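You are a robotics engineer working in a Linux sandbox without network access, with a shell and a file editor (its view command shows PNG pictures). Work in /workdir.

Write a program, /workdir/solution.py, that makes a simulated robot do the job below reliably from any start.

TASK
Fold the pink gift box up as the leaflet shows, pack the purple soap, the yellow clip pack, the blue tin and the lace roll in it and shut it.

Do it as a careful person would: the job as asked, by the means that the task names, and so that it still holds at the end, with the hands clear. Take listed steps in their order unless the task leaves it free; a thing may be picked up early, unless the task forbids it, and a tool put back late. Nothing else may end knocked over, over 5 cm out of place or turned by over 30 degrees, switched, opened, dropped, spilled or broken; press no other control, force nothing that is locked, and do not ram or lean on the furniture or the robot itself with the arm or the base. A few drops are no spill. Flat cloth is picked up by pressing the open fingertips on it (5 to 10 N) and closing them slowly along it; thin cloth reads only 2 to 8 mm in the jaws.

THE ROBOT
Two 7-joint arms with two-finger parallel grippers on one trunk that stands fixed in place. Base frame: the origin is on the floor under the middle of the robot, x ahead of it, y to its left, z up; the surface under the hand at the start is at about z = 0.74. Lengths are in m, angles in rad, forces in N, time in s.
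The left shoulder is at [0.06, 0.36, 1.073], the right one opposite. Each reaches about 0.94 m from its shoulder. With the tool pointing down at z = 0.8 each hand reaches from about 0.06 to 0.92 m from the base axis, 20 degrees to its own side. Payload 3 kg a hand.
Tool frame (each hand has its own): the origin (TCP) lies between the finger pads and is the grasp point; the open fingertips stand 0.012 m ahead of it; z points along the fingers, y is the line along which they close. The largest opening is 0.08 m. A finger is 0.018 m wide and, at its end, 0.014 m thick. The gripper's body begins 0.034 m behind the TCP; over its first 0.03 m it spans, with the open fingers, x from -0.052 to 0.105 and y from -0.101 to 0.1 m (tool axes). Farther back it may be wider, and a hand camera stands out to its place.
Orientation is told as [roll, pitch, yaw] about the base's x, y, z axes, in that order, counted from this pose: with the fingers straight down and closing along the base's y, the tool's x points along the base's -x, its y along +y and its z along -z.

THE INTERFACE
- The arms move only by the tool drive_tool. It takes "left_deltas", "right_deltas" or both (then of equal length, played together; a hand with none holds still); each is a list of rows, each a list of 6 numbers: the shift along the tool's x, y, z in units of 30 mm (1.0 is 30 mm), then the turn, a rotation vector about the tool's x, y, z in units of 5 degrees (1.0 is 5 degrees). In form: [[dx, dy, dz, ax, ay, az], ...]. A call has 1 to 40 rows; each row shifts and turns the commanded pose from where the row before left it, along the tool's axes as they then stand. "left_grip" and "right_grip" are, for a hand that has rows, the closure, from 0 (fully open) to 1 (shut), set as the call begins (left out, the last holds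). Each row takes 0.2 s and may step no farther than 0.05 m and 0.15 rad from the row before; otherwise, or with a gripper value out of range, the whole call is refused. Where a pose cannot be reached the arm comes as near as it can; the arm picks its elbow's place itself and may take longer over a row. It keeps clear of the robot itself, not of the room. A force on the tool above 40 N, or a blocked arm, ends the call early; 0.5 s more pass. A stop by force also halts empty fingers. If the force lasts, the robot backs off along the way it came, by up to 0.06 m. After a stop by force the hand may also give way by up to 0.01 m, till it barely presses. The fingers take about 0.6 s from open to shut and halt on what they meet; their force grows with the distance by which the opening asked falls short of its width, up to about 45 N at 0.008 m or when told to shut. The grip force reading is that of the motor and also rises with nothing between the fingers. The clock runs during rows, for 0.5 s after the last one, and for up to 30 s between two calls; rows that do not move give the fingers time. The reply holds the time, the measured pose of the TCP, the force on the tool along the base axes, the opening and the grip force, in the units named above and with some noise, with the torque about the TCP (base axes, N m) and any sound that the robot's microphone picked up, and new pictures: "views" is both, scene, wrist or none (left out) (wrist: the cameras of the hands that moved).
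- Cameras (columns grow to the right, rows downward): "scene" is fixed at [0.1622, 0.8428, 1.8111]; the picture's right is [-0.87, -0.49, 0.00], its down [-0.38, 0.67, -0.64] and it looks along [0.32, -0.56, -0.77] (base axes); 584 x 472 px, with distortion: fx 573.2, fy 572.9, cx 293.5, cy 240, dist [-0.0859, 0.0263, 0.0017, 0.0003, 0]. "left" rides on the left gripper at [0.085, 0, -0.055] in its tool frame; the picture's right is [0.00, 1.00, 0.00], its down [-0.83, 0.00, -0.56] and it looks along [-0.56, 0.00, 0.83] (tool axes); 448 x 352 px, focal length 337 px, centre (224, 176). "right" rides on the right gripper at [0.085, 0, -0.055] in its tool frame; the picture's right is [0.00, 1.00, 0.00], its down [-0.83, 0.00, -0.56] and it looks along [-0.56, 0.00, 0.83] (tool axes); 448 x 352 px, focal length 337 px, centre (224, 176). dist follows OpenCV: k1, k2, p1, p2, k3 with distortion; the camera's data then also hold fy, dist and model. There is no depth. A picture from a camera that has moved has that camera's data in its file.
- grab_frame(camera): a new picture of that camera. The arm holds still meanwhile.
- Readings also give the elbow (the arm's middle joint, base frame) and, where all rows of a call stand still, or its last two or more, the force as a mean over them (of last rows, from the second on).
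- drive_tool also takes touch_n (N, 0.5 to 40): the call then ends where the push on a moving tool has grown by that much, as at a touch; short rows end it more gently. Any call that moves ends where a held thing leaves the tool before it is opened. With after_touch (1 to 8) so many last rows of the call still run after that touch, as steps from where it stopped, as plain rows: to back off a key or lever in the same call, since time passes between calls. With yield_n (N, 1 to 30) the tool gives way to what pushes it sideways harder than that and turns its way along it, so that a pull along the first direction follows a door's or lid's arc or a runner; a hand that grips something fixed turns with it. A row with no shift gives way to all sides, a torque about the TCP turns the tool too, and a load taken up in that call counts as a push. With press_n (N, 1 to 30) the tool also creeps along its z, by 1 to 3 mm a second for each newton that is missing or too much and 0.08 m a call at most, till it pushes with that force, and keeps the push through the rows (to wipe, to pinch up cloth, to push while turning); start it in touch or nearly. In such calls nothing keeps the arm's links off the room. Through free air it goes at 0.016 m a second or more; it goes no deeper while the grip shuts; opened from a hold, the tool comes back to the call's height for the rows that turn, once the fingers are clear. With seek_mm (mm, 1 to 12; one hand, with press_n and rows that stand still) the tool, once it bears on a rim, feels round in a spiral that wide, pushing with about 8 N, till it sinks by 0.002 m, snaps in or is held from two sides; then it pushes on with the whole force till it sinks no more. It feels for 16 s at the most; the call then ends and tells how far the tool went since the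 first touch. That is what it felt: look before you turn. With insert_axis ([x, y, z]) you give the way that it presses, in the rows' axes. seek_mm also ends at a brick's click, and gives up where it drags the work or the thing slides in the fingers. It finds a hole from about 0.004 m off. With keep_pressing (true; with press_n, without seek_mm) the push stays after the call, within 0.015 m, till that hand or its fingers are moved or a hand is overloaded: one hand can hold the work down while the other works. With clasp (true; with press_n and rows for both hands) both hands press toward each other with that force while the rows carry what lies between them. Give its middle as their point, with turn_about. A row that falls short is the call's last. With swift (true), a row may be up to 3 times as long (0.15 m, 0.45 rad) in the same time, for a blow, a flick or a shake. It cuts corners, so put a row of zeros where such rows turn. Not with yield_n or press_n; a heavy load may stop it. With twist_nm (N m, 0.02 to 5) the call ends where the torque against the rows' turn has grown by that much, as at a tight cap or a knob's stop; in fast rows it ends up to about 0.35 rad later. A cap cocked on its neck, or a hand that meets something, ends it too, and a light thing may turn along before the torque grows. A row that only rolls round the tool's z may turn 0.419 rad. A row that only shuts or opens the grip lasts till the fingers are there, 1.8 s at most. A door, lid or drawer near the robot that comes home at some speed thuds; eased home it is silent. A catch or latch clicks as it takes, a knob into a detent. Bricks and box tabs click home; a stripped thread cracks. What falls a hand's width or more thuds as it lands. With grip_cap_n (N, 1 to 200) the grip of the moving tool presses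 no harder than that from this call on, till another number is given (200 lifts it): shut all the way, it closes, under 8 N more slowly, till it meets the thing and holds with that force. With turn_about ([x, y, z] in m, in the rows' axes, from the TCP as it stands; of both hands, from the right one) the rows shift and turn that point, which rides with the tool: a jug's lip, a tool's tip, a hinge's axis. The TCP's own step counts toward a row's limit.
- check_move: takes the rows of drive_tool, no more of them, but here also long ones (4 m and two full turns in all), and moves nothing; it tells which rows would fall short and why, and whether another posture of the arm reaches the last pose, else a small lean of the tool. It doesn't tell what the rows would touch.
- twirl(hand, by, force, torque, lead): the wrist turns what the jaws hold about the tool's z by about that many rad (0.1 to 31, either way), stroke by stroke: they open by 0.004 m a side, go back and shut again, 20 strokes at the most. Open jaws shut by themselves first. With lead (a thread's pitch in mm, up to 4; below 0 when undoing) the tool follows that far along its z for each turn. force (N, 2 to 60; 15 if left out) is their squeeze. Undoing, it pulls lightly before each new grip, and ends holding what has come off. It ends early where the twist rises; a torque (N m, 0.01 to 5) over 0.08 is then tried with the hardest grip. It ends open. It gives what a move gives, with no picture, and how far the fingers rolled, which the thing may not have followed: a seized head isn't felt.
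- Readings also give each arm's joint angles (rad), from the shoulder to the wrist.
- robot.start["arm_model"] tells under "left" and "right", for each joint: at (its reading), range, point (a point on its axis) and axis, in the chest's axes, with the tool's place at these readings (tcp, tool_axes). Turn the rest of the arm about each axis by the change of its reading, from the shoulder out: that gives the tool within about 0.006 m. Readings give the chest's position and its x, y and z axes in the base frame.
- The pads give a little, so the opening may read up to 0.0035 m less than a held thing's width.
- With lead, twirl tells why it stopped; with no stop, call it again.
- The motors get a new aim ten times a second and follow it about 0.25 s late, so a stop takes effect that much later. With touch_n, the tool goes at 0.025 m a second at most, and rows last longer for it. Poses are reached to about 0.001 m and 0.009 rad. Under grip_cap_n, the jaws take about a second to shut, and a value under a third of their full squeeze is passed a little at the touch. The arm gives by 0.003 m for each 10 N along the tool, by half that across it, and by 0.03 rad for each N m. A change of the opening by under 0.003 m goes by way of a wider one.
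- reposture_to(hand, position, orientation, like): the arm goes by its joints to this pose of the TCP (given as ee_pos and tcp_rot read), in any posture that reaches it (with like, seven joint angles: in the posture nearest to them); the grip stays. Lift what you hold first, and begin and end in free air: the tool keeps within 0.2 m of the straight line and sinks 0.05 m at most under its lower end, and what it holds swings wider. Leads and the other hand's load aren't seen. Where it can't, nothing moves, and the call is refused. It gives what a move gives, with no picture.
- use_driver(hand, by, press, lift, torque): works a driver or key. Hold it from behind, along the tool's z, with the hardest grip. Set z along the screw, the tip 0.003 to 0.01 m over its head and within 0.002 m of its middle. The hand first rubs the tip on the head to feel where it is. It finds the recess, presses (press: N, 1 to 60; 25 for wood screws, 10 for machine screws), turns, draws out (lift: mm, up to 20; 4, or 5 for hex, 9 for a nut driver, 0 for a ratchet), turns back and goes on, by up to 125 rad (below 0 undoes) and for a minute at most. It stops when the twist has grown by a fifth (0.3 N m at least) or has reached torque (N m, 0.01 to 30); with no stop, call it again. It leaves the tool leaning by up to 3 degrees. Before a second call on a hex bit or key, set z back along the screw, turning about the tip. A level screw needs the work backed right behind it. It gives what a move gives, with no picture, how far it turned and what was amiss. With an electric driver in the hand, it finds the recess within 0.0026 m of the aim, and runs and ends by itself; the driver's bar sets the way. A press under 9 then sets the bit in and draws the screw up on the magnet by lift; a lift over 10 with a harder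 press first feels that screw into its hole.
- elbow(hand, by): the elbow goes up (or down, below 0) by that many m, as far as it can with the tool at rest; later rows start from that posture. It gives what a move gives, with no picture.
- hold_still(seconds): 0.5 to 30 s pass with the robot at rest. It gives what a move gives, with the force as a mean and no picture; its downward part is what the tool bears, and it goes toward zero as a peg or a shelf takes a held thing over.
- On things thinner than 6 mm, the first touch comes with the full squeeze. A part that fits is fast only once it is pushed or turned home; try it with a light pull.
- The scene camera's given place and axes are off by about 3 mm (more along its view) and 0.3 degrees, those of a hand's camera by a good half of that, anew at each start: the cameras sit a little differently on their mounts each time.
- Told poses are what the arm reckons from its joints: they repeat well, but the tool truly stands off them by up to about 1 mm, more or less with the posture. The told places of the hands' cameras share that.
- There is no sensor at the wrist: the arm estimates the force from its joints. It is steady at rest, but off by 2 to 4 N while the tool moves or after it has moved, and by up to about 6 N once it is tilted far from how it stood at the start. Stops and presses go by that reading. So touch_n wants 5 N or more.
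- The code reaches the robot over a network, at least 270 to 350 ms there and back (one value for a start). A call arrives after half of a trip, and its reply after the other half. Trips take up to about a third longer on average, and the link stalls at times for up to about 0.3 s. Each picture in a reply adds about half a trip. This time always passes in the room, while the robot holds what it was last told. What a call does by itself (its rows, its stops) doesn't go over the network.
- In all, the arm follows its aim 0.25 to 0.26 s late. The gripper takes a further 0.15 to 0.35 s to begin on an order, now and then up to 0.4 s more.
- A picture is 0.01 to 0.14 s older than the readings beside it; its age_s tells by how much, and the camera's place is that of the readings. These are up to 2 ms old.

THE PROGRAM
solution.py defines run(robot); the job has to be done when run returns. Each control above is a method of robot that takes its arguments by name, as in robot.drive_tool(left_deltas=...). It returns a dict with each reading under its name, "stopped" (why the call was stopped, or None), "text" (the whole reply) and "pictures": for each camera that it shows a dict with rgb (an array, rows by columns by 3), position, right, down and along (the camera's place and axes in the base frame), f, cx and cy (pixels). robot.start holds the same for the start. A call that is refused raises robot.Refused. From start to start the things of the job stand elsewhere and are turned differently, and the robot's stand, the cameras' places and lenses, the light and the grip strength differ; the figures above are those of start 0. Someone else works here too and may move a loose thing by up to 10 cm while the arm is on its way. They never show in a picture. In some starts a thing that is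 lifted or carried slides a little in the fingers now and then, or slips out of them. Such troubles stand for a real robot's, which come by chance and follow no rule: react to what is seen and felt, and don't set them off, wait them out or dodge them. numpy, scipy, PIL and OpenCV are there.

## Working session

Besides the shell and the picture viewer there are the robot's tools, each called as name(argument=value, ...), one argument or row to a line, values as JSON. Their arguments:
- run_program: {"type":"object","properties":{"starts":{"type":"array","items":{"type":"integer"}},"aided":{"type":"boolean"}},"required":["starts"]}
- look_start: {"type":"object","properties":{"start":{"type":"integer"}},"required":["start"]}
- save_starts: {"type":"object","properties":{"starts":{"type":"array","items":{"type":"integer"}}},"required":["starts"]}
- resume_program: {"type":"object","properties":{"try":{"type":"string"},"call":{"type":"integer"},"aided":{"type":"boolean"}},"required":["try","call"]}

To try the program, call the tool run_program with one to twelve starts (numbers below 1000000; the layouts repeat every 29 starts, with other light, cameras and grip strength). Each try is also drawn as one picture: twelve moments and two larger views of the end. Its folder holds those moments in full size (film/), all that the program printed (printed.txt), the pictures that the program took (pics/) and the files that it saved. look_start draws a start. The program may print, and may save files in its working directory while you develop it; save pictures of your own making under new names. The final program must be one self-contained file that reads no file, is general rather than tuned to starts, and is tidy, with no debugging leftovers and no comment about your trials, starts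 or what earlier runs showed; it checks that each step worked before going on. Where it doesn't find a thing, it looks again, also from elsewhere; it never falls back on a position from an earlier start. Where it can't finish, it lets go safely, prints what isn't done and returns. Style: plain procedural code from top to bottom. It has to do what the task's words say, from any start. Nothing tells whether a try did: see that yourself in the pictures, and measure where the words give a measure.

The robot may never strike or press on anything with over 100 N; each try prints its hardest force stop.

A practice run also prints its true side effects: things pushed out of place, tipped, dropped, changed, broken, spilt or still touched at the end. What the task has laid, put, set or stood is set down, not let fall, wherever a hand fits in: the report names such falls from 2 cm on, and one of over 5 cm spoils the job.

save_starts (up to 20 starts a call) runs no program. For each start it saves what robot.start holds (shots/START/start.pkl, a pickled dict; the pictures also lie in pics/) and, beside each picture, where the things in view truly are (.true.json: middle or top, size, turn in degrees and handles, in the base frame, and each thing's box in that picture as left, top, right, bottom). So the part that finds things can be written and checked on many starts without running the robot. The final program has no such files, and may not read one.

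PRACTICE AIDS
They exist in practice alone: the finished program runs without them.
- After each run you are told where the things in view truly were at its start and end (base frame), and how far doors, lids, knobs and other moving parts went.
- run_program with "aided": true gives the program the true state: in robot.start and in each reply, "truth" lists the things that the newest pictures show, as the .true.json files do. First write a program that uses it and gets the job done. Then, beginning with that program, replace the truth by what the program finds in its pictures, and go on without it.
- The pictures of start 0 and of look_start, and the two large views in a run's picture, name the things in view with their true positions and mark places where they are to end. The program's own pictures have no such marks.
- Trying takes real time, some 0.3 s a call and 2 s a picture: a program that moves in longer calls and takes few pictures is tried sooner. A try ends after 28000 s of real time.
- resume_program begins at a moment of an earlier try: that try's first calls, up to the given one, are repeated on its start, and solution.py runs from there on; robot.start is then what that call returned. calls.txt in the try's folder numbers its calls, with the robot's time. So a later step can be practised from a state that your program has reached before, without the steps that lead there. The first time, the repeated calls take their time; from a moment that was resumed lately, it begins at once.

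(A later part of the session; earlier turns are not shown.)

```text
truly, at the start (base frame, m): pink gift box middle [0.483, 0.289, 0.741], turned 13.0 degrees; purple soap middle [0.627, -0.072, 0.757], turned 70.0 degrees; pink gift box inside top [0.483, 0.29, 0.743], turned 13.0 degrees; yellow clip pack middle [0.656, 0.007, 0.756], turned 70.0 degrees; blue tin middle [0.741, -0.025, 0.757], turned 70.0 degrees; lace roll middle [0.712, -0.104, 0.757], turned 70.0 degrees; pink gift box right back ear middle [0.577, 0.403, 0.741], turned to 0.0 degrees (shut 90.0, open 0.0); pink gift box back wall middle [0.463, 0.378, 0.741], turned to -0.0 degrees (shut 90.0, open 0.0); pink gift box right side middle [0.597, 0.314, 0.741], turned to 0.0 degrees (shut 90.0, open 0.0); pink gift box right lid wing middle [0.547, 0.488, 0.741], turned to 0.0 degrees (shut 90.0, open 0.0); pink gift box lid middle [0.445, 0.462, 0.741], turned to -0.0 degrees (shut 90.0, open 0.0); pink gift box right front ear middle [0.617, 0.224, 0.741], turned to -0.0 degrees (shut 90.0, open 0.0); pink gift box front wall middle [0.503, 0.2, 0.741], turned to -0.0 degrees (shut 90.0, open 0.0); pink gift box wall top middle [0.509, 0.172, 0.741], turned to -0.0 degrees (shut 90.0, open 0.0); pink gift box left back ear middle [0.35, 0.352, 0.741], turned to 0.0 degrees (shut 90.0, open 0.0); pink gift box left side middle [0.37, 0.263, 0.741], turned to 0.0 degrees (shut 90.0, open 0.0)
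truly, at the end (base frame, m): pink gift box middle [0.518, 0.219, 0.742], turned -80.0 degrees; purple soap middle [0.627, -0.072, 0.757], turned 70.0 degrees; pink gift box inside top [0.519, 0.219, 0.743], turned -80.0 degrees; yellow clip pack middle [0.656, 0.007, 0.756], turned 70.0 degrees; lace roll middle [0.712, -0.104, 0.757], turned 70.0 degrees; pink gift box left side middle [0.501, 0.314, 0.766], turned to 78.0 degrees (shut 90.0, open 0.0); pink gift box left front ear middle [0.41, 0.298, 0.765], turned to 0.0 degrees (shut 90.0, open 0.0); pink gift box left back ear middle [0.591, 0.33, 0.765], turned to -0.0 degrees (shut 90.0, open 0.0); pink gift box front wall middle [0.428, 0.203, 0.742], turned to 0.1 degrees (shut 90.0, open 0.0); pink gift box wall top middle [0.4, 0.199, 0.742], turned to 0.0 degrees (shut 90.0, open 0.0); pink gift box back wall middle [0.608, 0.235, 0.742], turned to -0.0 degrees (shut 90.0, open 0.0); pink gift box inner wall middle [0.373, 0.194, 0.742], turned to -0.0 degrees (shut 90.0, open 0.0); pink gift box left lid wing middle [0.677, 0.354, 0.742], turned to -0.0 degrees (shut 90.0, open 0.0); pink gift box lid middle [0.692, 0.25, 0.742], turned to 0.1 degrees (shut 90.0, open 0.0); pink gift box right side middle [0.538, 0.105, 0.742], turned to 0.1 degrees (shut 90.0, open 0.0); pink gift box right front ear middle [0.447, 0.089, 0.742], turned to 0.2 degrees (shut 90.0, open 0.0)
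truly, parts that move: pink gift box right back ear turns from 90 (shut) to 0 (open) degrees: 0 at the start, 0 to 0.1 on the way, 0.1 at the end; pink gift box back wall turns from 90 (shut) to 0 (open) degrees: -0 at the start, -0 to 0.1 on the way, -0 at the end; pink gift box right side turns from 90 (shut) to 0 (open) degrees: 0 at the start, 0 to 0.1 on the way, 0.1 at the end; pink gift box right lid wing turns from 90 (shut) to 0 (open) degrees: 0 at the start, 0 to 0 on the way, -0 at the end; pink gift box lid turns from 90 (shut) to 0 (open) degrees: -0 at the start, -0 to 0.2 on the way, 0.1 at the end; pink gift box right front ear turns from 90 (shut) to 0 (open) degrees: -0 at the start, -0 to 0.2 on the way, 0.2 at the end; pink gift box front wall turns from 90 (shut) to 0 (open) degrees: -0 at the start, -0 to 0.2 on the way, 0.1 at the end; pink gift box wall top turns from 90 (shut) to 0 (open) degrees: -0 at the start, -0 to -0 on the way, 0 at the end
survey (call 0, real 0)
  edge 302.0 v3 c3 t=15 at[483,289,13] mm=0.000 err[0.2,-0.2,-0.5]
left side (call 3, real 13)
  look v5 c19 t=70 at[485,288,13] mm=0.000 err[-0.4,-0.5,-0.2] LS=79/78
right side (call 19, real 86)
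  carry [518. 220. -80.]
right side: an arm fell short
while letting go: an arm fell short
while letting go: an arm fell short
while letting go: an arm fell short
on the way to a look: an arm fell short
  look v7 c33 t=102 at[517,219,-80] mm=0.006 err[-1.2,-0.5,-0.4] RS=-0/0
right side: an arm fell short
while letting go: an arm fell short
while letting go: an arm fell short
while letting go: an arm fell short
on the way to a look: an arm fell short
  look v8 c67 t=125 at[517,219,-80] mm=0.006 err[-1.3,-0.2,-0.4] RS=-0/0
right side: an arm fell short
while letting go: an arm fell short
while letting go: an arm fell short
while letting go: an arm fell short
on the way to a look: an arm fell short
  look v9 c94 t=144 at[517,219,-80] mm=0.007 err[-1.3,-0.2,-0.3] RS=-0/0
while letting go: an arm fell short
while letting go: an arm fell short
while letting go: an arm fell short
Stopped: the right side could not be folded. Not done: folding the box, packing the goods, shutting the lid.

start 17: the program ran to its end; ended at 751 s after 238 calls; force stops 0; side effects: none; picture: runs/076_start17/film.png
truly, at the start (base frame, m): pink gift box middle [0.631, 0.223, 0.741], turned 13.0 degrees; purple soap middle [0.498, -0.2, 0.757], turned 45.0 degrees; pink gift box inside top [0.63, 0.225, 0.743], turned 13.0 degrees; yellow clip pack middle [0.557, -0.14, 0.756], turned 45.0 degrees; blue tin middle [0.621, -0.204, 0.757], turned 45.0 degrees; lace roll middle [0.562, -0.264, 0.757], turned 45.0 degrees; pink gift box left side middle [0.518, 0.196, 0.741], turned to 0.0 degrees (shut 90.0, open 0.0); pink gift box left front ear middle [0.539, 0.106, 0.741], turned to -0.0 degrees (shut 90.0, open 0.0); pink gift box left back ear middle [0.497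, 0.284, 0.741], turned to 0.0 degrees (shut 90.0, open 0.0); pink gift box front wall middle [0.652, 0.134, 0.741], turned to -0.0 degrees (shut 90.0, open 0.0); board of goods middle [0.558, -0.2, 0.744], turned 45.0 degrees; pink gift box back wall middle [0.61, 0.312, 0.741], turned to -0.0 degrees (shut 90.0, open 0.0); pink gift box wall top middle [0.658, 0.107, 0.741], turned to -0.0 degrees (shut 90.0, open 0.0); pink gift box left lid wing middle [0.487, 0.374, 0.741], turned to 0.0 degrees (shut 90.0, open 0.0); pink gift box inner wall middle [0.664, 0.08, 0.741], turned to -0.0 degrees (shut 90.0, open 0.0); pink gift box lid middle [0.59, 0.395, 0.741], turned to -0.0 degrees (shut 90.0, open 0.0)
truly, at the end (base frame, m): pink gift box middle [0.531, 0.102, 0.742], turned -120.0 degrees; purple soap middle [0.498, -0.2, 0.757], turned 45.0 degrees; pink gift box inside top [0.533, 0.102, 0.743], turned -120.0 degrees; yellow clip pack middle [0.557, -0.14, 0.756], turned 45.0 degrees; blue tin middle [0.621, -0.204, 0.757], turned 45.0 degrees; pink gift box left side middle [0.577, 0.183, 0.766], turned to 88.8 degrees (shut 90.0, open 0.0); pink gift box right lid wing middle [0.64, -0.072, 0.756], turned to 52.8 degrees (shut 90.0, open 0.0); pink gift box left back ear middle [0.619, 0.127, 0.767], turned to 88.8 degrees (shut 90.0, open 0.0); pink gift box wall top middle [0.476, 0.134, 0.791], turned to 82.1 degrees (shut 90.0, open 0.0); pink gift box right back ear middle [0.555, 0.015, 0.766], turned to 89.0 degrees (shut 90.0, open 0.0); board of goods middle [0.558, -0.2, 0.744], turned 45.0 degrees; pink gift box inner wall middle [0.479, 0.132, 0.767], turned to 97.0 degrees (shut 90.0, open 0.0); pink gift box front wall middle [0.473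, 0.135, 0.766], turned to 89.5 degrees (shut 90.0, open 0.0); pink gift box lid flap middle [0.735, -0.013, 0.761], turned to 102.8 degrees (shut 90.0, open 0.0); pink gift box right side middle [0.486, 0.023, 0.766], turned to 90.0 degrees (shut 90.0, open 0.0); pink gift box lid middle [0.686, 0.015, 0.742], turned to 0.1 degrees (shut 90.0, open 0.0)
truly, parts that move: pink gift box left side turns from 90 (shut) to 0 (open) degrees: 0 at the start, 0 to 133.3 on the way, 88.8 at the end; pink gift box left front ear turns from 90 (shut) to 0 (open) degrees: -0 at the start, -0 to 153.4 on the way, 89.6 at the end; pink gift box left back ear turns from 90 (shut) to 0 (open) degrees: 0 at the start, 0 to 150.9 on the way, 88.8 at the end; pink gift box front wall turns from 90 (shut) to 0 (open) degrees: -0 at the start, -0 to 90.5 on the way, 89.5 at the end; pink gift box back wall turns from 90 (shut) to 0 (open) degrees: -0 at the start, -0.8 to 0.6 on the way, -0.1 at the end; pink gift box wall top turns from 90 (shut) to 0 (open) degrees: -0 at the start, -0 to 98.4 on the way, 82.1 at the end; pink gift box left lid wing turns from 90 (shut) to 0 (open) degrees: 0 at the start, 0 to 94.4 on the way, 50.4 at the end; pink gift box inner wall turns from 90 (shut) to 0 (open) degrees: -0 at the start, -0 to 109 on the way, 97 at the end
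survey (call 0, real 0)
  edge 352.0 v3 c3 t=15 at[631,222,13] mm=0.000 err[0.1,-0.6,0.2]
left side (call 3, real 13)
  look v5 c19 t=71 at[633,222,14] mm=0.000 err[0.6,-0.6,-0.3] LS=3/4
  look v7 c35 t=126 at[634,223,14] mm=0.000 err[-0.1,-0.4,-0.1] LS=78/78
right side (call 35, real 138)
  carry [ 568.  100. -110.]
  look v9 c46 t=158 at[568,104,-110] mm=0.001 err[-0.4,0.6,0.0] RS=-1/0
right side: the box is not where it was
  look v11 c52 t=173 at[568,104,-110] mm=0.001 err[-0.2,0.7,-0.0] RS=-1/0
right side: the box is not where it was
  look v13 c58 t=188 at[568,104,-110] mm=0.000 err[-0.2,0.5,-0.0] RS=-2/0
  look v15 c74 t=240 at[569,104,-110] mm=0.000 err[0.5,0.5,-0.1] RS=78/79
right front ear (call 74, real 268)
  look v17 c86 t=280 at[571,104,-109] mm=0.000 err[-0.4,0.1,-0.3] RFE=91/90
right back ear (call 86, real 310)
  look v19 c98 t=318 at[568,102,-111] mm=0.000 err[-0.2,1.1,-0.4] RBE=89/90
left front ear (call 98, real 350)
  look v21 c110 t=359 at[572,107,-115] mm=0.000 err[0.6,0.1,-0.6] LFE=88/88
left back ear (call 110, real 390)
  look v23 c122 t=400 at[571,110,-113] mm=0.000 err[0.5,0.8,-0.4] LBE=89/89
front wall (call 122, real 432)
  look v25 c149 t=487 at[572,109,-113] mm=0.001 err[-0.3,0.2,-0.5] FW=89/90 WT=79/82 IW=50/97
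right wing (call 149, real 534)
  carry [472.  40. -60.]
  look v27 c159 t=515 at[473,41,-60] mm=0.000 err[0.5,-0.2,0.3] IW=50/97 RW=0
  look v29 c175 t=561 at[475,40,-60] mm=0.000 err[0.0,-0.1,-0.5] IW=50/97 RW=52/53
left wing (call 175, real 598)
  look v31 c191 t=605 at[476,40,-59] mm=0.000 err[0.4,1.0,-0.2] IW=49/97 LW=51/50
flap (call 191, real 636)
  look v33 c207 t=663 at[478,39,-58] mm=0.001 err[0.3,0.8,-0.4] WT=78/82 IW=49/97 LF=103/103
back wall (call 207, real 691)
back wall: an arm fell short
  look v35 c214 t=683 at[479,39,-58] mm=0.000 err[0.5,0.9,-0.4] WT=74/82 IW=47/97 BW=-2
back wall: an arm fell short
  look v37 c221 t=703 at[478,39,-58] mm=0.000 err[0.3,1.0,-0.5] WT=74/82 IW=47/97 BW=-1
  carry [ 532.  100. -120.]
  look v39 c231 t=731 at[532,103,-120] mm=0.002 err[0.8,0.6,0.3] WT=70/82 IW=44/97 BW=0
back wall: an arm fell short
  look v41 c238 t=750 at[532,103,-120] mm=0.002 err[0.6,0.6,0.3] WT=68/82 IW=42/97 BW=1
Stopped: the back wall could not be folded. Not done: folding the box, packing the goods, shutting the lid.

start 0: the program ran to its end; ended at 635 s after 201 calls; force stops 0; side effects: none; picture: runs/076_start0/film.png
truly, at the start (base frame, m): pink gift box middle [0.49, 0.182, 0.741], turned -12.0 degrees; purple soap middle [0.723, -0.079, 0.757], turned -89.0 degrees; pink gift box inside top [0.49, 0.184, 0.743], turned -12.0 degrees; yellow clip pack middle [0.725, -0.163, 0.756], turned -89.0 degrees; blue tin middle [0.634, -0.165, 0.757], turned -89.0 degrees; lace roll middle [0.632, -0.081, 0.757], turned -89.0 degrees; pink gift box front wall middle [0.47, 0.093, 0.741], turned to -0.0 degrees (shut 90.0, open 0.0); board of goods middle [0.681, -0.122, 0.744], turned -89.0 degrees; pink gift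 box wall top middle [0.464, 0.065, 0.741], turned to -0.0 degrees (shut 90.0, open 0.0); pink gift box right side middle [0.603, 0.158, 0.741], turned to 0.0 degrees (shut 90.0, open 0.0); pink gift box back wall middle [0.509, 0.271, 0.741], turned to -0.0 degrees (shut 90.0, open 0.0); pink gift box right front ear middle [0.584, 0.067, 0.741], turned to -0.0 degrees (shut 90.0, open 0.0); pink gift box inner wall middle [0.459, 0.039, 0.741], turned to -0.0 degrees (shut 90.0, open 0.0); pink gift box left side middle [0.376, 0.206, 0.741], turned to 0.0 degrees (shut 90.0, open 0.0); pink gift box right back ear middle [0.622, 0.246, 0.741], turned to 0.0 degrees (shut 90.0, open 0.0); pink gift box left front ear middle [0.357, 0.116, 0.741], turned to -0.0 degrees (shut 90.0, open 0.0)
truly, at the end (base frame, m): pink gift box middle [0.513, 0.113, 0.742], turned -57.0 degrees; purple soap middle [0.723, -0.079, 0.757], turned -89.0 degrees; pink gift box inside top [0.514, 0.114, 0.743], turned -57.0 degrees; yellow clip pack middle [0.725, -0.163, 0.756], turned -89.0 degrees; blue tin middle [0.634, -0.165, 0.757], turned -89.0 degrees; lace roll middle [0.632, -0.081, 0.757], turned -89.0 degrees; pink gift box right front ear middle [0.496, 0.022, 0.771], turned to 89.8 degrees (shut 90.0, open 0.0); pink gift box right side middle [0.565, 0.032, 0.766], turned to 79.5 degrees (shut 90.0, open 0.0); pink gift box left back ear middle [0.528, 0.205, 0.771], turned to 89.3 degrees (shut 90.0, open 0.0); pink gift box right back ear middle [0.604, 0.09, 0.771], turned to 87.8 degrees (shut 90.0, open 0.0); pink gift box left lid wing middle [0.606, 0.299, 0.742], turned to 0.3 degrees (shut 90.0, open 0.0); pink gift box left side middle [0.46, 0.193, 0.766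], turned to 79.0 degrees (shut 90.0, open 0.0); pink gift box lid middle [0.661, 0.21, 0.742], turned to 0.1 degrees (shut 90.0, open 0.0); board of goods middle [0.681, -0.122, 0.744], turned -89.0 degrees; pink gift box front wall middle [0.436, 0.063, 0.742], turned to 0.1 degrees (shut 90.0, open 0.0); pink gift box back wall middle [0.589, 0.163, 0.742], turned to -0.1 degrees (shut 90.0, open 0.0)
truly, parts that move: pink gift box front wall turns from 90 (shut) to 0 (open) degrees: -0 at the start, -0 to 7.3 on the way, 0.1 at the end; pink gift box wall top turns from 90 (shut) to 0 (open) degrees: -0 at the start, -0 to 24.7 on the way, 9.1 at the end; pink gift box right side turns from 90 (shut) to 0 (open) degrees: 0 at the start, 0 to 134.9 on the way, 79.5 at the end; pink gift box back wall turns from 90 (shut) to 0 (open) degrees: -0 at the start, -0.9 to 0.1 on the way, -0.1 at the end; pink gift box right front ear turns from 90 (shut) to 0 (open) degrees: -0 at the start, -1.3 to 151.8 on the way, 89.8 at the end; pink gift box inner wall turns from 90 (shut) to 0 (open) degrees: -0 at the start, -0 to 15.5 on the way, 2.6 at the end; pink gift box left side turns from 90 (shut) to 0 (open) degrees: 0 at the start, -0.1 to 134.2 on the way, 79 at the end; pink gift box right back ear turns from 90 (shut) to 0 (open) degrees: 0 at the start, -1.3 to 149.3 on the way, 87.8 at the end
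survey (call 0, real 0)
  edge 298.0 v3 c3 t=15 at[489,182,-12] mm=0.000 err[-0.9,-0.4,-0.1]
right side (call 3, real 23)
  look v5 c19 t=73 at[489,184,-12] mm=0.000 err[-0.0,-0.4,0.3] RS=79/79
left side (call 19, real 85)
  carry [514.  80. -60.]
  look v7 c29 t=98 at[513,80,-60] mm=0.000 err[-0.8,-0.1,0.0] LS=1/0
  look v9 c45 t=150 at[515,80,-59] mm=0.000 err[-0.9,-0.9,-0.5] LS=78/78
right front ear (call 45, real 174)
  look v11 c57 t=190 at[518,80,-58] mm=0.000 err[-0.3,-0.8,0.1] RFE=91/90
right back ear (call 57, real 225)
  look v13 c69 t=230 at[515,79,-59] mm=0.000 err[-1.0,-0.7,-0.4] RBE=88/88
left front ear (call 69, real 283)
  look v15 c81 t=268 at[515,80,-60] mm=0.000 err[-0.5,-0.7,-0.2] LFE=91
left back ear (call 81, real 330)
  carry [514. 120. -60.]
  look v17 c93 t=296 at[514,120,-60] mm=0.000 err[-0.5,-1.0,-0.0] LBE=-0/-0
  look v19 c105 t=335 at[509,122,-57] mm=0.000 err[-0.5,-0.5,-0.2] LBE=88/90
front wall (call 105, real 394)
  look v22 c137 t=435 at[511,120,-57] mm=0.000 err[-0.2,-0.2,-0.1] FW=-0/0 WT=1 IW=1
  look v25 c169 t=535 at[511,117,-57] mm=0.000 err[-0.7,-0.4,0.1] FW=1/0 WT=4 IW=4
  look v28 c201 t=635 at[512,112,-57] mm=0.000 err[-0.8,-1.0,0.2] FW=1/0 WT=5 IW=5
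Stopped: the front wall did not lock. Not done: folding the box, packing the goods, shutting the lid.

start 4: the program ran to its end; ended at 1216 s after 387 calls; force stops 0; side effects: none; picture: runs/076_start4/film.png
truly, at the start (base frame, m): pink gift box middle [0.569, 0.196, 0.741], turned 85.0 degrees; purple soap middle [0.542, -0.148, 0.757], turned 39.0 degrees; pink gift box inside top [0.568, 0.196, 0.743], turned 85.0 degrees; yellow clip pack middle [0.608, -0.095, 0.756], turned 39.0 degrees; blue tin middle [0.665, -0.166, 0.757], turned 39.0 degrees; lace roll middle [0.6, -0.219, 0.757], turned 39.0 degrees; pink gift box left side middle [0.558, 0.081, 0.741], turned to 0.0 degrees (shut 90.0, open 0.0); pink gift box back wall middle [0.478, 0.205, 0.741], turned to -0.0 degrees (shut 90.0, open 0.0); pink gift box left back ear middle [0.468, 0.089, 0.741], turned to 0.0 degrees (shut 90.0, open 0.0); pink gift box front wall middle [0.66, 0.187, 0.741], turned to -0.0 degrees (shut 90.0, open 0.0); pink gift box left front ear middle [0.65, 0.072, 0.741], turned to -0.0 degrees (shut 90.0, open 0.0); pink gift box wall top middle [0.688, 0.185, 0.741], turned to -0.0 degrees (shut 90.0, open 0.0); pink gift box right side middle [0.58, 0.312, 0.741], turned to 0.0 degrees (shut 90.0, open 0.0); pink gift box inner wall middle [0.715, 0.182, 0.741], turned to -0.0 degrees (shut 90.0, open 0.0); pink gift box lid middle [0.393, 0.213, 0.741], turned to -0.0 degrees (shut 90.0, open 0.0); pink gift box right back ear middle [0.49, 0.32, 0.741], turned to 0.0 degrees (shut 90.0, open 0.0)
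truly, at the end (base frame, m): pink gift box left back ear middle [0.523, 0.126, 0.766], turned to 90.0 degrees (shut 90.0, open 0.0); pink gift box left lid wing middle [0.459, 0.118, 0.77], turned to 87.9 degrees (shut 90.0, open 0.0); pink gift box right front ear middle [0.473, -0.046, 0.766], turned to 89.6 degrees (shut 90.0, open 0.0); pink gift box left side middle [0.454, 0.119, 0.766], turned to 90.4 degrees (shut 90.0, open 0.0); pink gift box right lid wing middle [0.544, -0.036, 0.77], turned to 87.8 degrees (shut 90.0, open 0.0); pink gift box right side middle [0.543, -0.041, 0.766], turned to 89.7 degrees (shut 90.0, open 0.0); pink gift box wall top middle [0.443, 0.009, 0.791], turned to 81.8 degrees (shut 90.0, open 0.0); pink gift box lid middle [0.503, 0.042, 0.788], turned to 93.0 degrees (shut 90.0, open 0.0); board of goods middle [0.602, -0.155, 0.744], turned 39.0 degrees; pink gift box back wall middle [0.557, 0.072, 0.766], turned to 89.4 degrees (shut 90.0, open 0.0); pink gift box inner wall middle [0.446, 0.011, 0.767], turned to 97.3 degrees (shut 90.0, open 0.0); pink gift box front wall middle [0.44, 0.007, 0.766], turned to 89.5 degrees (shut 90.0, open 0.0); pink gift box lid flap middle [0.454, 0.015, 0.766], turned to 100.7 degrees (shut 90.0, open 0.0); box leaflet middle [0.867, 0.135, 0.873], turned -94.0 degrees
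truly, parts that move: pink gift box left side turns from 90 (shut) to 0 (open) degrees: 0 at the start, -0.1 to 135 on the way, 90.4 at the end; pink gift box back wall turns from 90 (shut) to 0 (open) degrees: -0 at the start, -0.5 to 90.5 on the way, 89.4 at the end; pink gift box left back ear turns from 90 (shut) to 0 (open) degrees: 0 at the start, -1.5 to 152.2 on the way, 90 at the end; pink gift box front wall turns from 90 (shut) to 0 (open) degrees: -0 at the start, -0.5 to 90.6 on the way, 89.5 at the end; pink gift box left front ear turns from 90 (shut) to 0 (open) degrees: -0 at the start, -1.5 to 151.5 on the way, 89.6 at the end; pink gift box wall top turns from 90 (shut) to 0 (open) degrees: -0 at the start, -0 to 98 on the way, 81.8 at the end; pink gift box right side turns from 90 (shut) to 0 (open) degrees: 0 at the start, -0.1 to 136.8 on the way, 89.7 at the end; pink gift box inner wall turns from 90 (shut) to 0 (open) degrees: -0 at the start, -0 to 108.6 on the way, 97.3 at the end
-50.]
  look v26 c173 t=556 at[445,40,-50] mm=0.001 err[-0.2,-0.4,-0.0] IW=25/97 RW=0
  look v28 c189 t=602 at[446,39,-50] mm=0.001 err[-0.3,-0.9,0.1] IW=25/97 RW=54
left wing (call 189, real 645)
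  look v30 c205 t=649 at[448,38,-49] mm=0.001 err[-0.2,-1.1,-0.4] IW=25/97 LW=51/50
flap (call 205, real 691)
  look v32 c221 t=707 at[451,38,-49] mm=0.002 err[0.6,-0.8,0.4] IW=25/97 LF=103/103
back wall (call 221, real 745)
back wall: an arm fell short
  look v34 c228 t=727 at[451,38,-49] mm=0.002 err[0.7,-1.0,0.3] IW=26/97 BW=-1
  carry [516.  80. -50.]
  look v36 c237 t=756 at[516,79,-50] mm=0.000 err[0.3,-1.1,0.1] IW=26/97 BW=-0
  look v38 c249 t=795 at[511,76,-50] mm=0.001 err[0.5,0.4,-0.1] IW=23/97 BW=40
  carry [492. 120. -70.]
  look v40 c259 t=824 at[493,119,-70] mm=0.000 err[0.7,-0.6,0.1] BW=39
yellow clip pack (call 260, real 870)
  find v41 c261 L8 [606.7 -95.3  38.9] err[-1.3 -0.3]
  find v44 c273 L3 in[33.7  5.5] y0 err[-0.5  0.8]
   box v44 c273 t=864 at[492,120,-70] mm=0.000 err[-0.3,-0.4,0.1] IW=21/97
  find v47 c284 L3 in[57.3  4.7] y-1 err[-0.  1.]
   box v47 c284 t=895 at[493,119,-70] mm=0.000 err[0.8,-0.8,0.2] WT=76/82 IW=18/97
lace roll (call 284, real 920)
  find v48 c285 L8 [ 598.  -218.5  292.7] err[-2.   0.5]
  find v51 c297 L3 in[-30.6  26.6] y0 err[ 0.8 -0.4]
   box v51 c297 t=936 at[492,120,-70] mm=0.000 err[0.4,-0.3,0.1] WT=77/82 IW=18/97
  find v53 c307 L3 in[-55.3  27.6] y0 err[ 0.4 -0.6]
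   box v53 c307 t=963 at[493,120,-70] mm=0.000 err[0.6,-0.1,0.2] WT=77/82 IW=18/97
blue tin (call 307, real 961)
  find v54 c308 L8 [ 664.1 -166.2  142.2] err[-0.9 -0.2]
  find v57 c320 L3 in[-31.1 -20.2] y0 err[ 1.2 -0.9]
   box v57 c320 t=1003 at[493,120,-70] mm=0.000 err[0.8,-0.2,0.1] IW=17/97
  find v59 c330 L3 in[-55.1 -19.4] y-0 err[ 1.3 -1.4]
   box v59 c330 t=1031 at[492,120,-70] mm=0.000 err[0.5,-0.5,0.1] IW=17/97
purple soap (call 330, real 1007)
  find v61 c332 L8 [ 543.3 -147.8   38.9] err[1.3 0.2]
  find v64 c344 L3 in[5.2 8.3] y-0 err[-0.3  0.3]
   box v64 c344 t=1071 at[492,119,-70] mm=0.000 err[0.0,-0.7,0.2] IW=16/97
shut (call 345, real 1037)
  carry [528.  60. -60.]
  look v67 c355 t=1102 at[529,60,-60] mm=0.000 err[-0.1,-0.0,0.0] BW=39 L=-0/0 LF=102/103 RW=54/52 LW=52/51
  look v69 c376 t=1175 at[498,39,-61] mm=0.000 err[-0.2,-0.4,-0.3] IW=21/97 BW=92 L=68/69 LF=102/103 RW=91/88 LW=89/88
  look v71 c387 t=1215 at[498,40,-61] mm=0.000 err[0.4,0.6,-0.2] BW=89/89 L=92/93 LF=102 RW=88/88 LW=88/88
The box is folded, packed and shut.

start 8: the program ran to its end; ended at 1238 s after 412 calls; force stops 0; side effects: none; picture: runs/076_start8/film.png
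truly, at the start (base frame, m): pink gift box middle [0.422, 0.19, 0.741], turned -63.0 degrees; purple soap middle [0.489, -0.158, 0.757], turned 125.0 degrees; pink gift box inside top [0.424, 0.191, 0.743], turned -63.0 degrees; yellow clip pack middle [0.441, -0.089, 0.756], turned 125.0 degrees; blue tin middle [0.516, -0.037, 0.757], turned 125.0 degrees; lace roll middle [0.564, -0.106, 0.757], turned 125.0 degrees; board of goods middle [0.5, -0.099, 0.744], turned 125.0 degrees; pink gift box left lid wing middle [0.535, 0.366, 0.741], turned to 0.0 degrees (shut 90.0, open 0.0); pink gift box lid middle [0.58, 0.271, 0.741], turned to -0.0 degrees (shut 90.0, open 0.0); pink gift box lid flap middle [0.653, 0.308, 0.741], turned to 0.0 degrees (shut 90.0, open 0.0); pink gift box left back ear middle [0.45, 0.335, 0.741], turned to 0.0 degrees (shut 90.0, open 0.0); pink gift box back wall middle [0.503, 0.232, 0.741], turned to -0.0 degrees (shut 90.0, open 0.0); pink gift box right lid wing middle [0.63, 0.178, 0.741], turned to 0.0 degrees (shut 90.0, open 0.0); pink gift box left side middle [0.369, 0.294, 0.741], turned to 0.0 degrees (shut 90.0, open 0.0); pink gift box right back ear middle [0.556, 0.128, 0.741], turned to 0.0 degrees (shut 90.0, open 0.0); pink gift box right front ear middle [0.392, 0.045, 0.741], turned to -0.0 degrees (shut 90.0, open 0.0)
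truly, at the end (base frame, m): pink gift box inside top [0.493, 0.173, 0.743], turned -119.0 degrees; pink gift box right back ear middle [0.515, 0.087, 0.766], turned to 90.0 degrees (shut 90.0, open 0.0); pink gift box right lid wing middle [0.45, 0.097, 0.77], turned to 87.8 degrees (shut 90.0, open 0.0); pink gift box left lid wing middle [0.536, 0.25, 0.77], turned to 87.9 degrees (shut 90.0, open 0.0); pink gift box right side middle [0.446, 0.094, 0.766], turned to 89.5 degrees (shut 90.0, open 0.0); pink gift box left side middle [0.536, 0.254, 0.766], turned to 90.0 degrees (shut 90.0, open 0.0); pink gift box wall top middle [0.436, 0.205, 0.791], turned to 82.9 degrees (shut 90.0, open 0.0); pink gift box lid middle [0.495, 0.172, 0.788], turned to 91.6 degrees (shut 90.0, open 0.0); board of goods middle [0.5, -0.099, 0.744], turned 125.0 degrees; pink gift box inner wall middle [0.439, 0.203, 0.767], turned to 96.2 degrees (shut 90.0, open 0.0); pink gift box front wall middle [0.433, 0.207, 0.766], turned to 89.5 degrees (shut 90.0, open 0.0); pink gift box back wall middle [0.549, 0.142, 0.766], turned to 90.5 degrees (shut 90.0, open 0.0); pink gift box lid flap middle [0.446, 0.199, 0.766], turned to 102.6 degrees (shut 90.0, open 0.0); box leaflet middle [0.88, 0.144, 0.873], turned -91.0 degrees
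truly, parts that move: pink gift box left lid wing turns from 90 (shut) to 0 (open) degrees: 0 at the start, -0.1 to 93 on the way, 87.9 at the end; pink gift box lid turns from 90 (shut) to 0 (open) degrees: -0 at the start, -0 to 91.6 on the way, 91.6 at the end; pink gift box lid flap turns from 90 (shut) to 0 (open) degrees: 0 at the start, 0 to 172 on the way, 102.6 at the end; pink gift box left back ear turns from 90 (shut) to 0 (open) degrees: 0 at the start, -4.3 to 149.2 on the way, 90 at the end; pink gift box back wall turns from 90 (shut) to 0 (open) degrees: -0 at the start, -0.8 to 90.5 on the way, 90.5 at the end; pink gift box right lid wing turns from 90 (shut) to 0 (open) degrees: 0 at the start, 0 to 96.9 on the way, 87.8 at the end; pink gift box left side turns from 90 (shut) to 0 (open) degrees: 0 at the start, -0.1 to 136.6 on the way, 90 at the end; pink gift box right back ear turns from 90 (shut) to 0 (open) degrees: 0 at the start, -3 to 152.4 on the way, 90 at the end
741)
  look v35 c240 t=721 at[395,98,-49] mm=0.000 err[-1.2,0.5,0.4] FW=85/90 IW=50/96 LF=102/103
back wall (call 240, real 797)
  carry [488. 160. -60.]
  look v37 c250 t=750 at[488,161,-60] mm=0.000 err[-1.4,0.1,0.2] WT=78/83 IW=49/96 BW=0
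  look v39 c262 t=788 at[484,162,-59] mm=0.000 err[-1.4,0.1,-0.4] WT=78/83 IW=49/96 BW=40
  carry [512. 200. -60.]
  look v41 c272 t=816 at[512,202,-60] mm=0.000 err[-1.2,0.7,0.1] WT=77/83 IW=49/96 BW=40
yellow clip pack (call 273, real 900)
  find v46 c278 L8 [439.6 -88.  124.4] err[-1.4  1. ]
  find v49 c290 L3 in[31.4  7.7] y1 err[-0.1  0.1]
   box v49 c290 t=872 at[513,202,-60] mm=0.000 err[-0.5,1.4,0.1] WT=77/83 IW=49/96
  find v51 c300 L3 in[58.4  7.2] y0 err[-0.2  0. ]
   box v51 c300 t=899 at[512,202,-60] mm=0.000 err[-0.7,0.9,0.1] WT=78/83 IW=49/96
lace roll (call 300, real 969)
  find v52 c301 L8 [ 562.2 -105.3   37.3] err[-1.8  0.7]
  find v55 c313 L3 in[-33.4  27.8] y-0 err[-0.7  0.1]
   box v55 c313 t=940 at[512,202,-60] mm=0.000 err[-0.9,1.3,0.2] WT=78/83 IW=49/96 LFE=83/90
  find v57 c323 L3 in[-56.7  30. ] y-0 err[0.4 0.5]
   box v57 c323 t=966 at[512,202,-60] mm=0.000 err[-1.1,1.4,0.1] WT=78/83 IW=49/96 LFE=83/90
blue tin (call 323, real 1017)
  find v58 c324 L8 [514.9 -36.5 232.4] err[-1.1  0.5]
  look v60 c333 t=996 at[512,202,-60] mm=0.000 err[-1.2,0.5,0.1] WT=78/83 IW=49/96
blue tin: stopped in row 8 (left hand): the held thing left the tool; the commanded pose is now the measured one
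  find v61 c334 L8 [511.1 -24.5  97.3] err[-0.9  0.5]
  find v64 c346 L3 in[-32.8 -20.3] y-0 err[0.1 0.3]
   box v64 c346 t=1036 at[512,202,-60] mm=0.000 err[-0.9,1.2,0.2] WT=77/83 IW=49/96 LFE=83/90
  find v66 c356 L3 in[-55.5 -17.6] y0 err[1.1 0.3]
   box v66 c356 t=1063 at[512,202,-60] mm=0.000 err[-0.8,1.2,0.1] WT=77/83 IW=49/96 LFE=82/90
purple soap (call 356, real 1079)
  find v67 c357 L8 [ 487.1 -157.1  124.8] err[-1.9  0.9]
  find v70 c369 L3 in[1.8 9.4] y1 err[-0.6  1.4]
   box v70 c369 t=1101 at[512,202,-60] mm=0.000 err[-0.7,1.1,0.2] WT=77/83 IW=49/96
shut (call 370, real 1107)
  carry [ 524.  160. -120.]
  look v73 c380 t=1130 at[522,160,-120] mm=0.000 err[-1.6,0.9,0.1] WT=77/83 BW=40 L=-0/0 LF=103/103 RW=52/52 LFE=82/90 LW=51/51
  look v75 c401 t=1201 at[489,176,-119] mm=0.000 err[-1.1,0.9,-0.4] WT=77/83 BW=92 L=68/69 LF=105/103 RW=89/88 LW=86/88
  look v77 c412 t=1237 at[490,175,-119] mm=0.000 err[-1.0,0.8,-0.1] WT=77/83 IW=48/96 BW=90 L=93/92 LF=105 RW=88/88 LW=88/88
The box is folded, packed and shut.

start 12: the program ran to its end; ended at 1104 s after 360 calls; force stops 1, the hardest at 40 N; side effects: none; picture: runs/076_start12/film.png
truly, at the start (base frame, m): pink gift box middle [0.436, 0.156, 0.741], turned -88.0 degrees; purple soap middle [0.55, -0.137, 0.757], turned 55.0 degrees; pink gift box inside top [0.438, 0.156, 0.743], turned -88.0 degrees; yellow clip pack middle [0.599, -0.068, 0.756], turned 55.0 degrees; blue tin middle [0.673, -0.121, 0.757], turned 55.0 degrees; lace roll middle [0.625, -0.189, 0.757], turned 55.0 degrees; board of goods middle [0.61, -0.127, 0.744], turned 55.0 degrees; pink gift box back wall middle [0.528, 0.159, 0.741], turned to -0.0 degrees (shut 90.0, open 0.0); pink gift box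 left side middle [0.432, 0.272, 0.741], turned to 0.0 degrees (shut 90.0, open 0.0); pink gift box left back ear middle [0.523, 0.275, 0.741], turned to 0.0 degrees (shut 90.0, open 0.0); pink gift box front wall middle [0.345, 0.153, 0.741], turned to -0.0 degrees (shut 90.0, open 0.0); pink gift box lid middle [0.614, 0.162, 0.741], turned to -0.0 degrees (shut 90.0, open 0.0); pink gift box left front ear middle [0.34, 0.268, 0.741], turned to -0.0 degrees (shut 90.0, open 0.0); pink gift box left lid wing middle [0.613, 0.267, 0.741], turned to 0.0 degrees (shut 90.0, open 0.0); pink gift box right side middle [0.44, 0.04, 0.741], turned to 0.0 degrees (shut 90.0, open 0.0); pink gift box wall top middle [0.317, 0.152, 0.741], turned to -0.0 degrees (shut 90.0, open 0.0)
truly, at the end (base frame, m): pink gift box middle [0.471, 0.062, 0.741], turned -63.0 degrees; pink gift box left lid wing middle [0.435, 0.142, 0.77], turned to 87.9 degrees (shut 90.0, open 0.0); pink gift box left back ear middle [0.499, 0.148, 0.766], turned to 90.0 degrees (shut 90.0, open 0.0); pink gift box right front ear middle [0.442, -0.022, 0.766], turned to 89.6 degrees (shut 90.0, open 0.0); pink gift box right lid wing middle [0.514, -0.014, 0.77], turned to 87.9 degrees (shut 90.0, open 0.0); pink gift box left side middle [0.43, 0.144, 0.766], turned to 89.8 degrees (shut 90.0, open 0.0); pink gift box right side middle [0.512, -0.019, 0.766], turned to 90.1 degrees (shut 90.0, open 0.0); pink gift box wall top middle [0.414, 0.034, 0.791], turned to 80.5 degrees (shut 90.0, open 0.0); pink gift box lid middle [0.476, 0.065, 0.788], turned to 93.0 degrees (shut 90.0, open 0.0); pink gift box back wall middle [0.531, 0.092, 0.766], turned to 88.8 degrees (shut 90.0, open 0.0);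 pink gift box inner wall middle [0.418, 0.035, 0.768], turned to 98.5 degrees (shut 90.0, open 0.0); pink gift box front wall middle [0.411, 0.032, 0.766], turned to 89.5 degrees (shut 90.0, open 0.0); pink gift box lid flap middle [0.425, 0.039, 0.767], turned to 100.6 degrees (shut 90.0, open 0.0); board of goods middle [0.61, -0.127, 0.744], turned 55.0 degrees; box leaflet middle [0.876, 0.19, 0.873], turned -87.0 degrees
truly, parts that move: pink gift box back wall turns from 90 (shut) to 0 (open) degrees: -0 at the start, -0.8 to 90.5 on the way, 88.8 at the end; pink gift box left side turns from 90 (shut) to 0 (open) degrees: 0 at the start, -0.1 to 137.3 on the way, 89.8 at the end; pink gift box left back ear turns from 90 (shut) to 0 (open) degrees: 0 at the start, -5.6 to 152.1 on the way, 90 at the end; pink gift box front wall turns from 90 (shut) to 0 (open) degrees: -0 at the start, -0 to 90.5 on the way, 89.5 at the end; pink gift box lid turns from 90 (shut) to 0 (open) degrees: -0 at the start, -0.1 to 93 on the way, 93 at the end; pink gift box left front ear turns from 90 (shut) to 0 (open) degrees: -0 at the start, -5.7 to 152.4 on the way, 89.6 at the end; pink gift box left lid wing turns from 90 (shut) to 0 (open) degrees: 0 at the start, -0.1 to 93.4 on the way, 87.9 at the end; pink gift box right side turns from 90 (shut) to 0 (open) degrees: 0 at the start, -0.1 to 135.8 on the way, 90.1 at the end
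look v29 c191 t=599 at[447,78,-59] mm=0.002 err[0.3,0.0,-0.6] WT=44/80 IW=74/99 LF=103/103 RFE=84/90
back wall (call 191, real 644)
  carry [478. 120. -60.]
  look v31 c202 t=627 at[479,120,-60] mm=0.000 err[0.6,0.4,0.1] WT=46/80 IW=74/99 BW=0 RFE=84/90
  look v33 c214 t=667 at[470,116,-60] mm=0.000 err[0.2,0.0,-0.3] WT=44/80 IW=74/99 BW=35 RFE=84/90
yellow clip pack (call 215, real 718)
  find v34 c216 L8 [598.9 -67.4  54.4] err[-0.1  0.6]
  find v38 c229 L3 in[31.8  6.9] y0 err[0.1 0.8]
   box v38 c229 t=711 at[470,116,-60] mm=0.000 err[0.3,0.0,-0.2] WT=41/80 IW=75/99 RFE=82/90
  find v40 c239 L3 in[58.2  6. ] y1 err[-0.7  0.3]
   box v40 c239 t=738 at[470,116,-60] mm=0.000 err[0.2,-0.2,-0.2] WT=39/80 IW=76/99 RFE=82/90
lace roll (call 239, real 780)
  find v41 c240 L8 [ 624.  -188.7  172.5] err[-1.   0.3]
  find v44 c252 L3 in[-31.   26.4] y0 err[ 1.2 -0.3]
   box v44 c252 t=777 at[472,117,-60] mm=0.001 err[1.7,0.8,-0.2] WT=36/80 IW=75/99 LFE=79/90
  find v46 c262 L3 in[-55.   27.2] y-0 err[1.  0.3]
   box v46 c262 t=804 at[472,117,-60] mm=0.001 err[1.6,1.1,-0.3] WT=34/80 IW=73/99 LFE=81/90
blue tin (call 262, real 843)
  find v47 c263 L8 [ 673.2 -120.6   82.3] err[0.2 0.4]
  find v50 c275 L3 in[-30.6 -20.8] y0 err[ 1.1 -1. ]
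   box v50 c275 t=844 at[471,117,-60] mm=0.000 err[1.3,0.7,-0.4] WT=34/80 IW=72/99 RFE=85/90 LFE=83/90
  find v52 c285 L3 in[-54.2 -19.4] y-0 err[ 1.6 -0.6]
   box v52 c285 t=871 at[471,117,-60] mm=0.000 err[1.2,0.8,-0.4] WT=33/80 IW=71/99 RFE=84/90 LFE=84/90
purple soap (call 285, real 891)
  find v54 c287 L8 [ 550.6 -136.2   53.8] err[0.6 0.8]
  find v58 c300 L3 in[3. 9.] y-0 err[-0.5  0.7]
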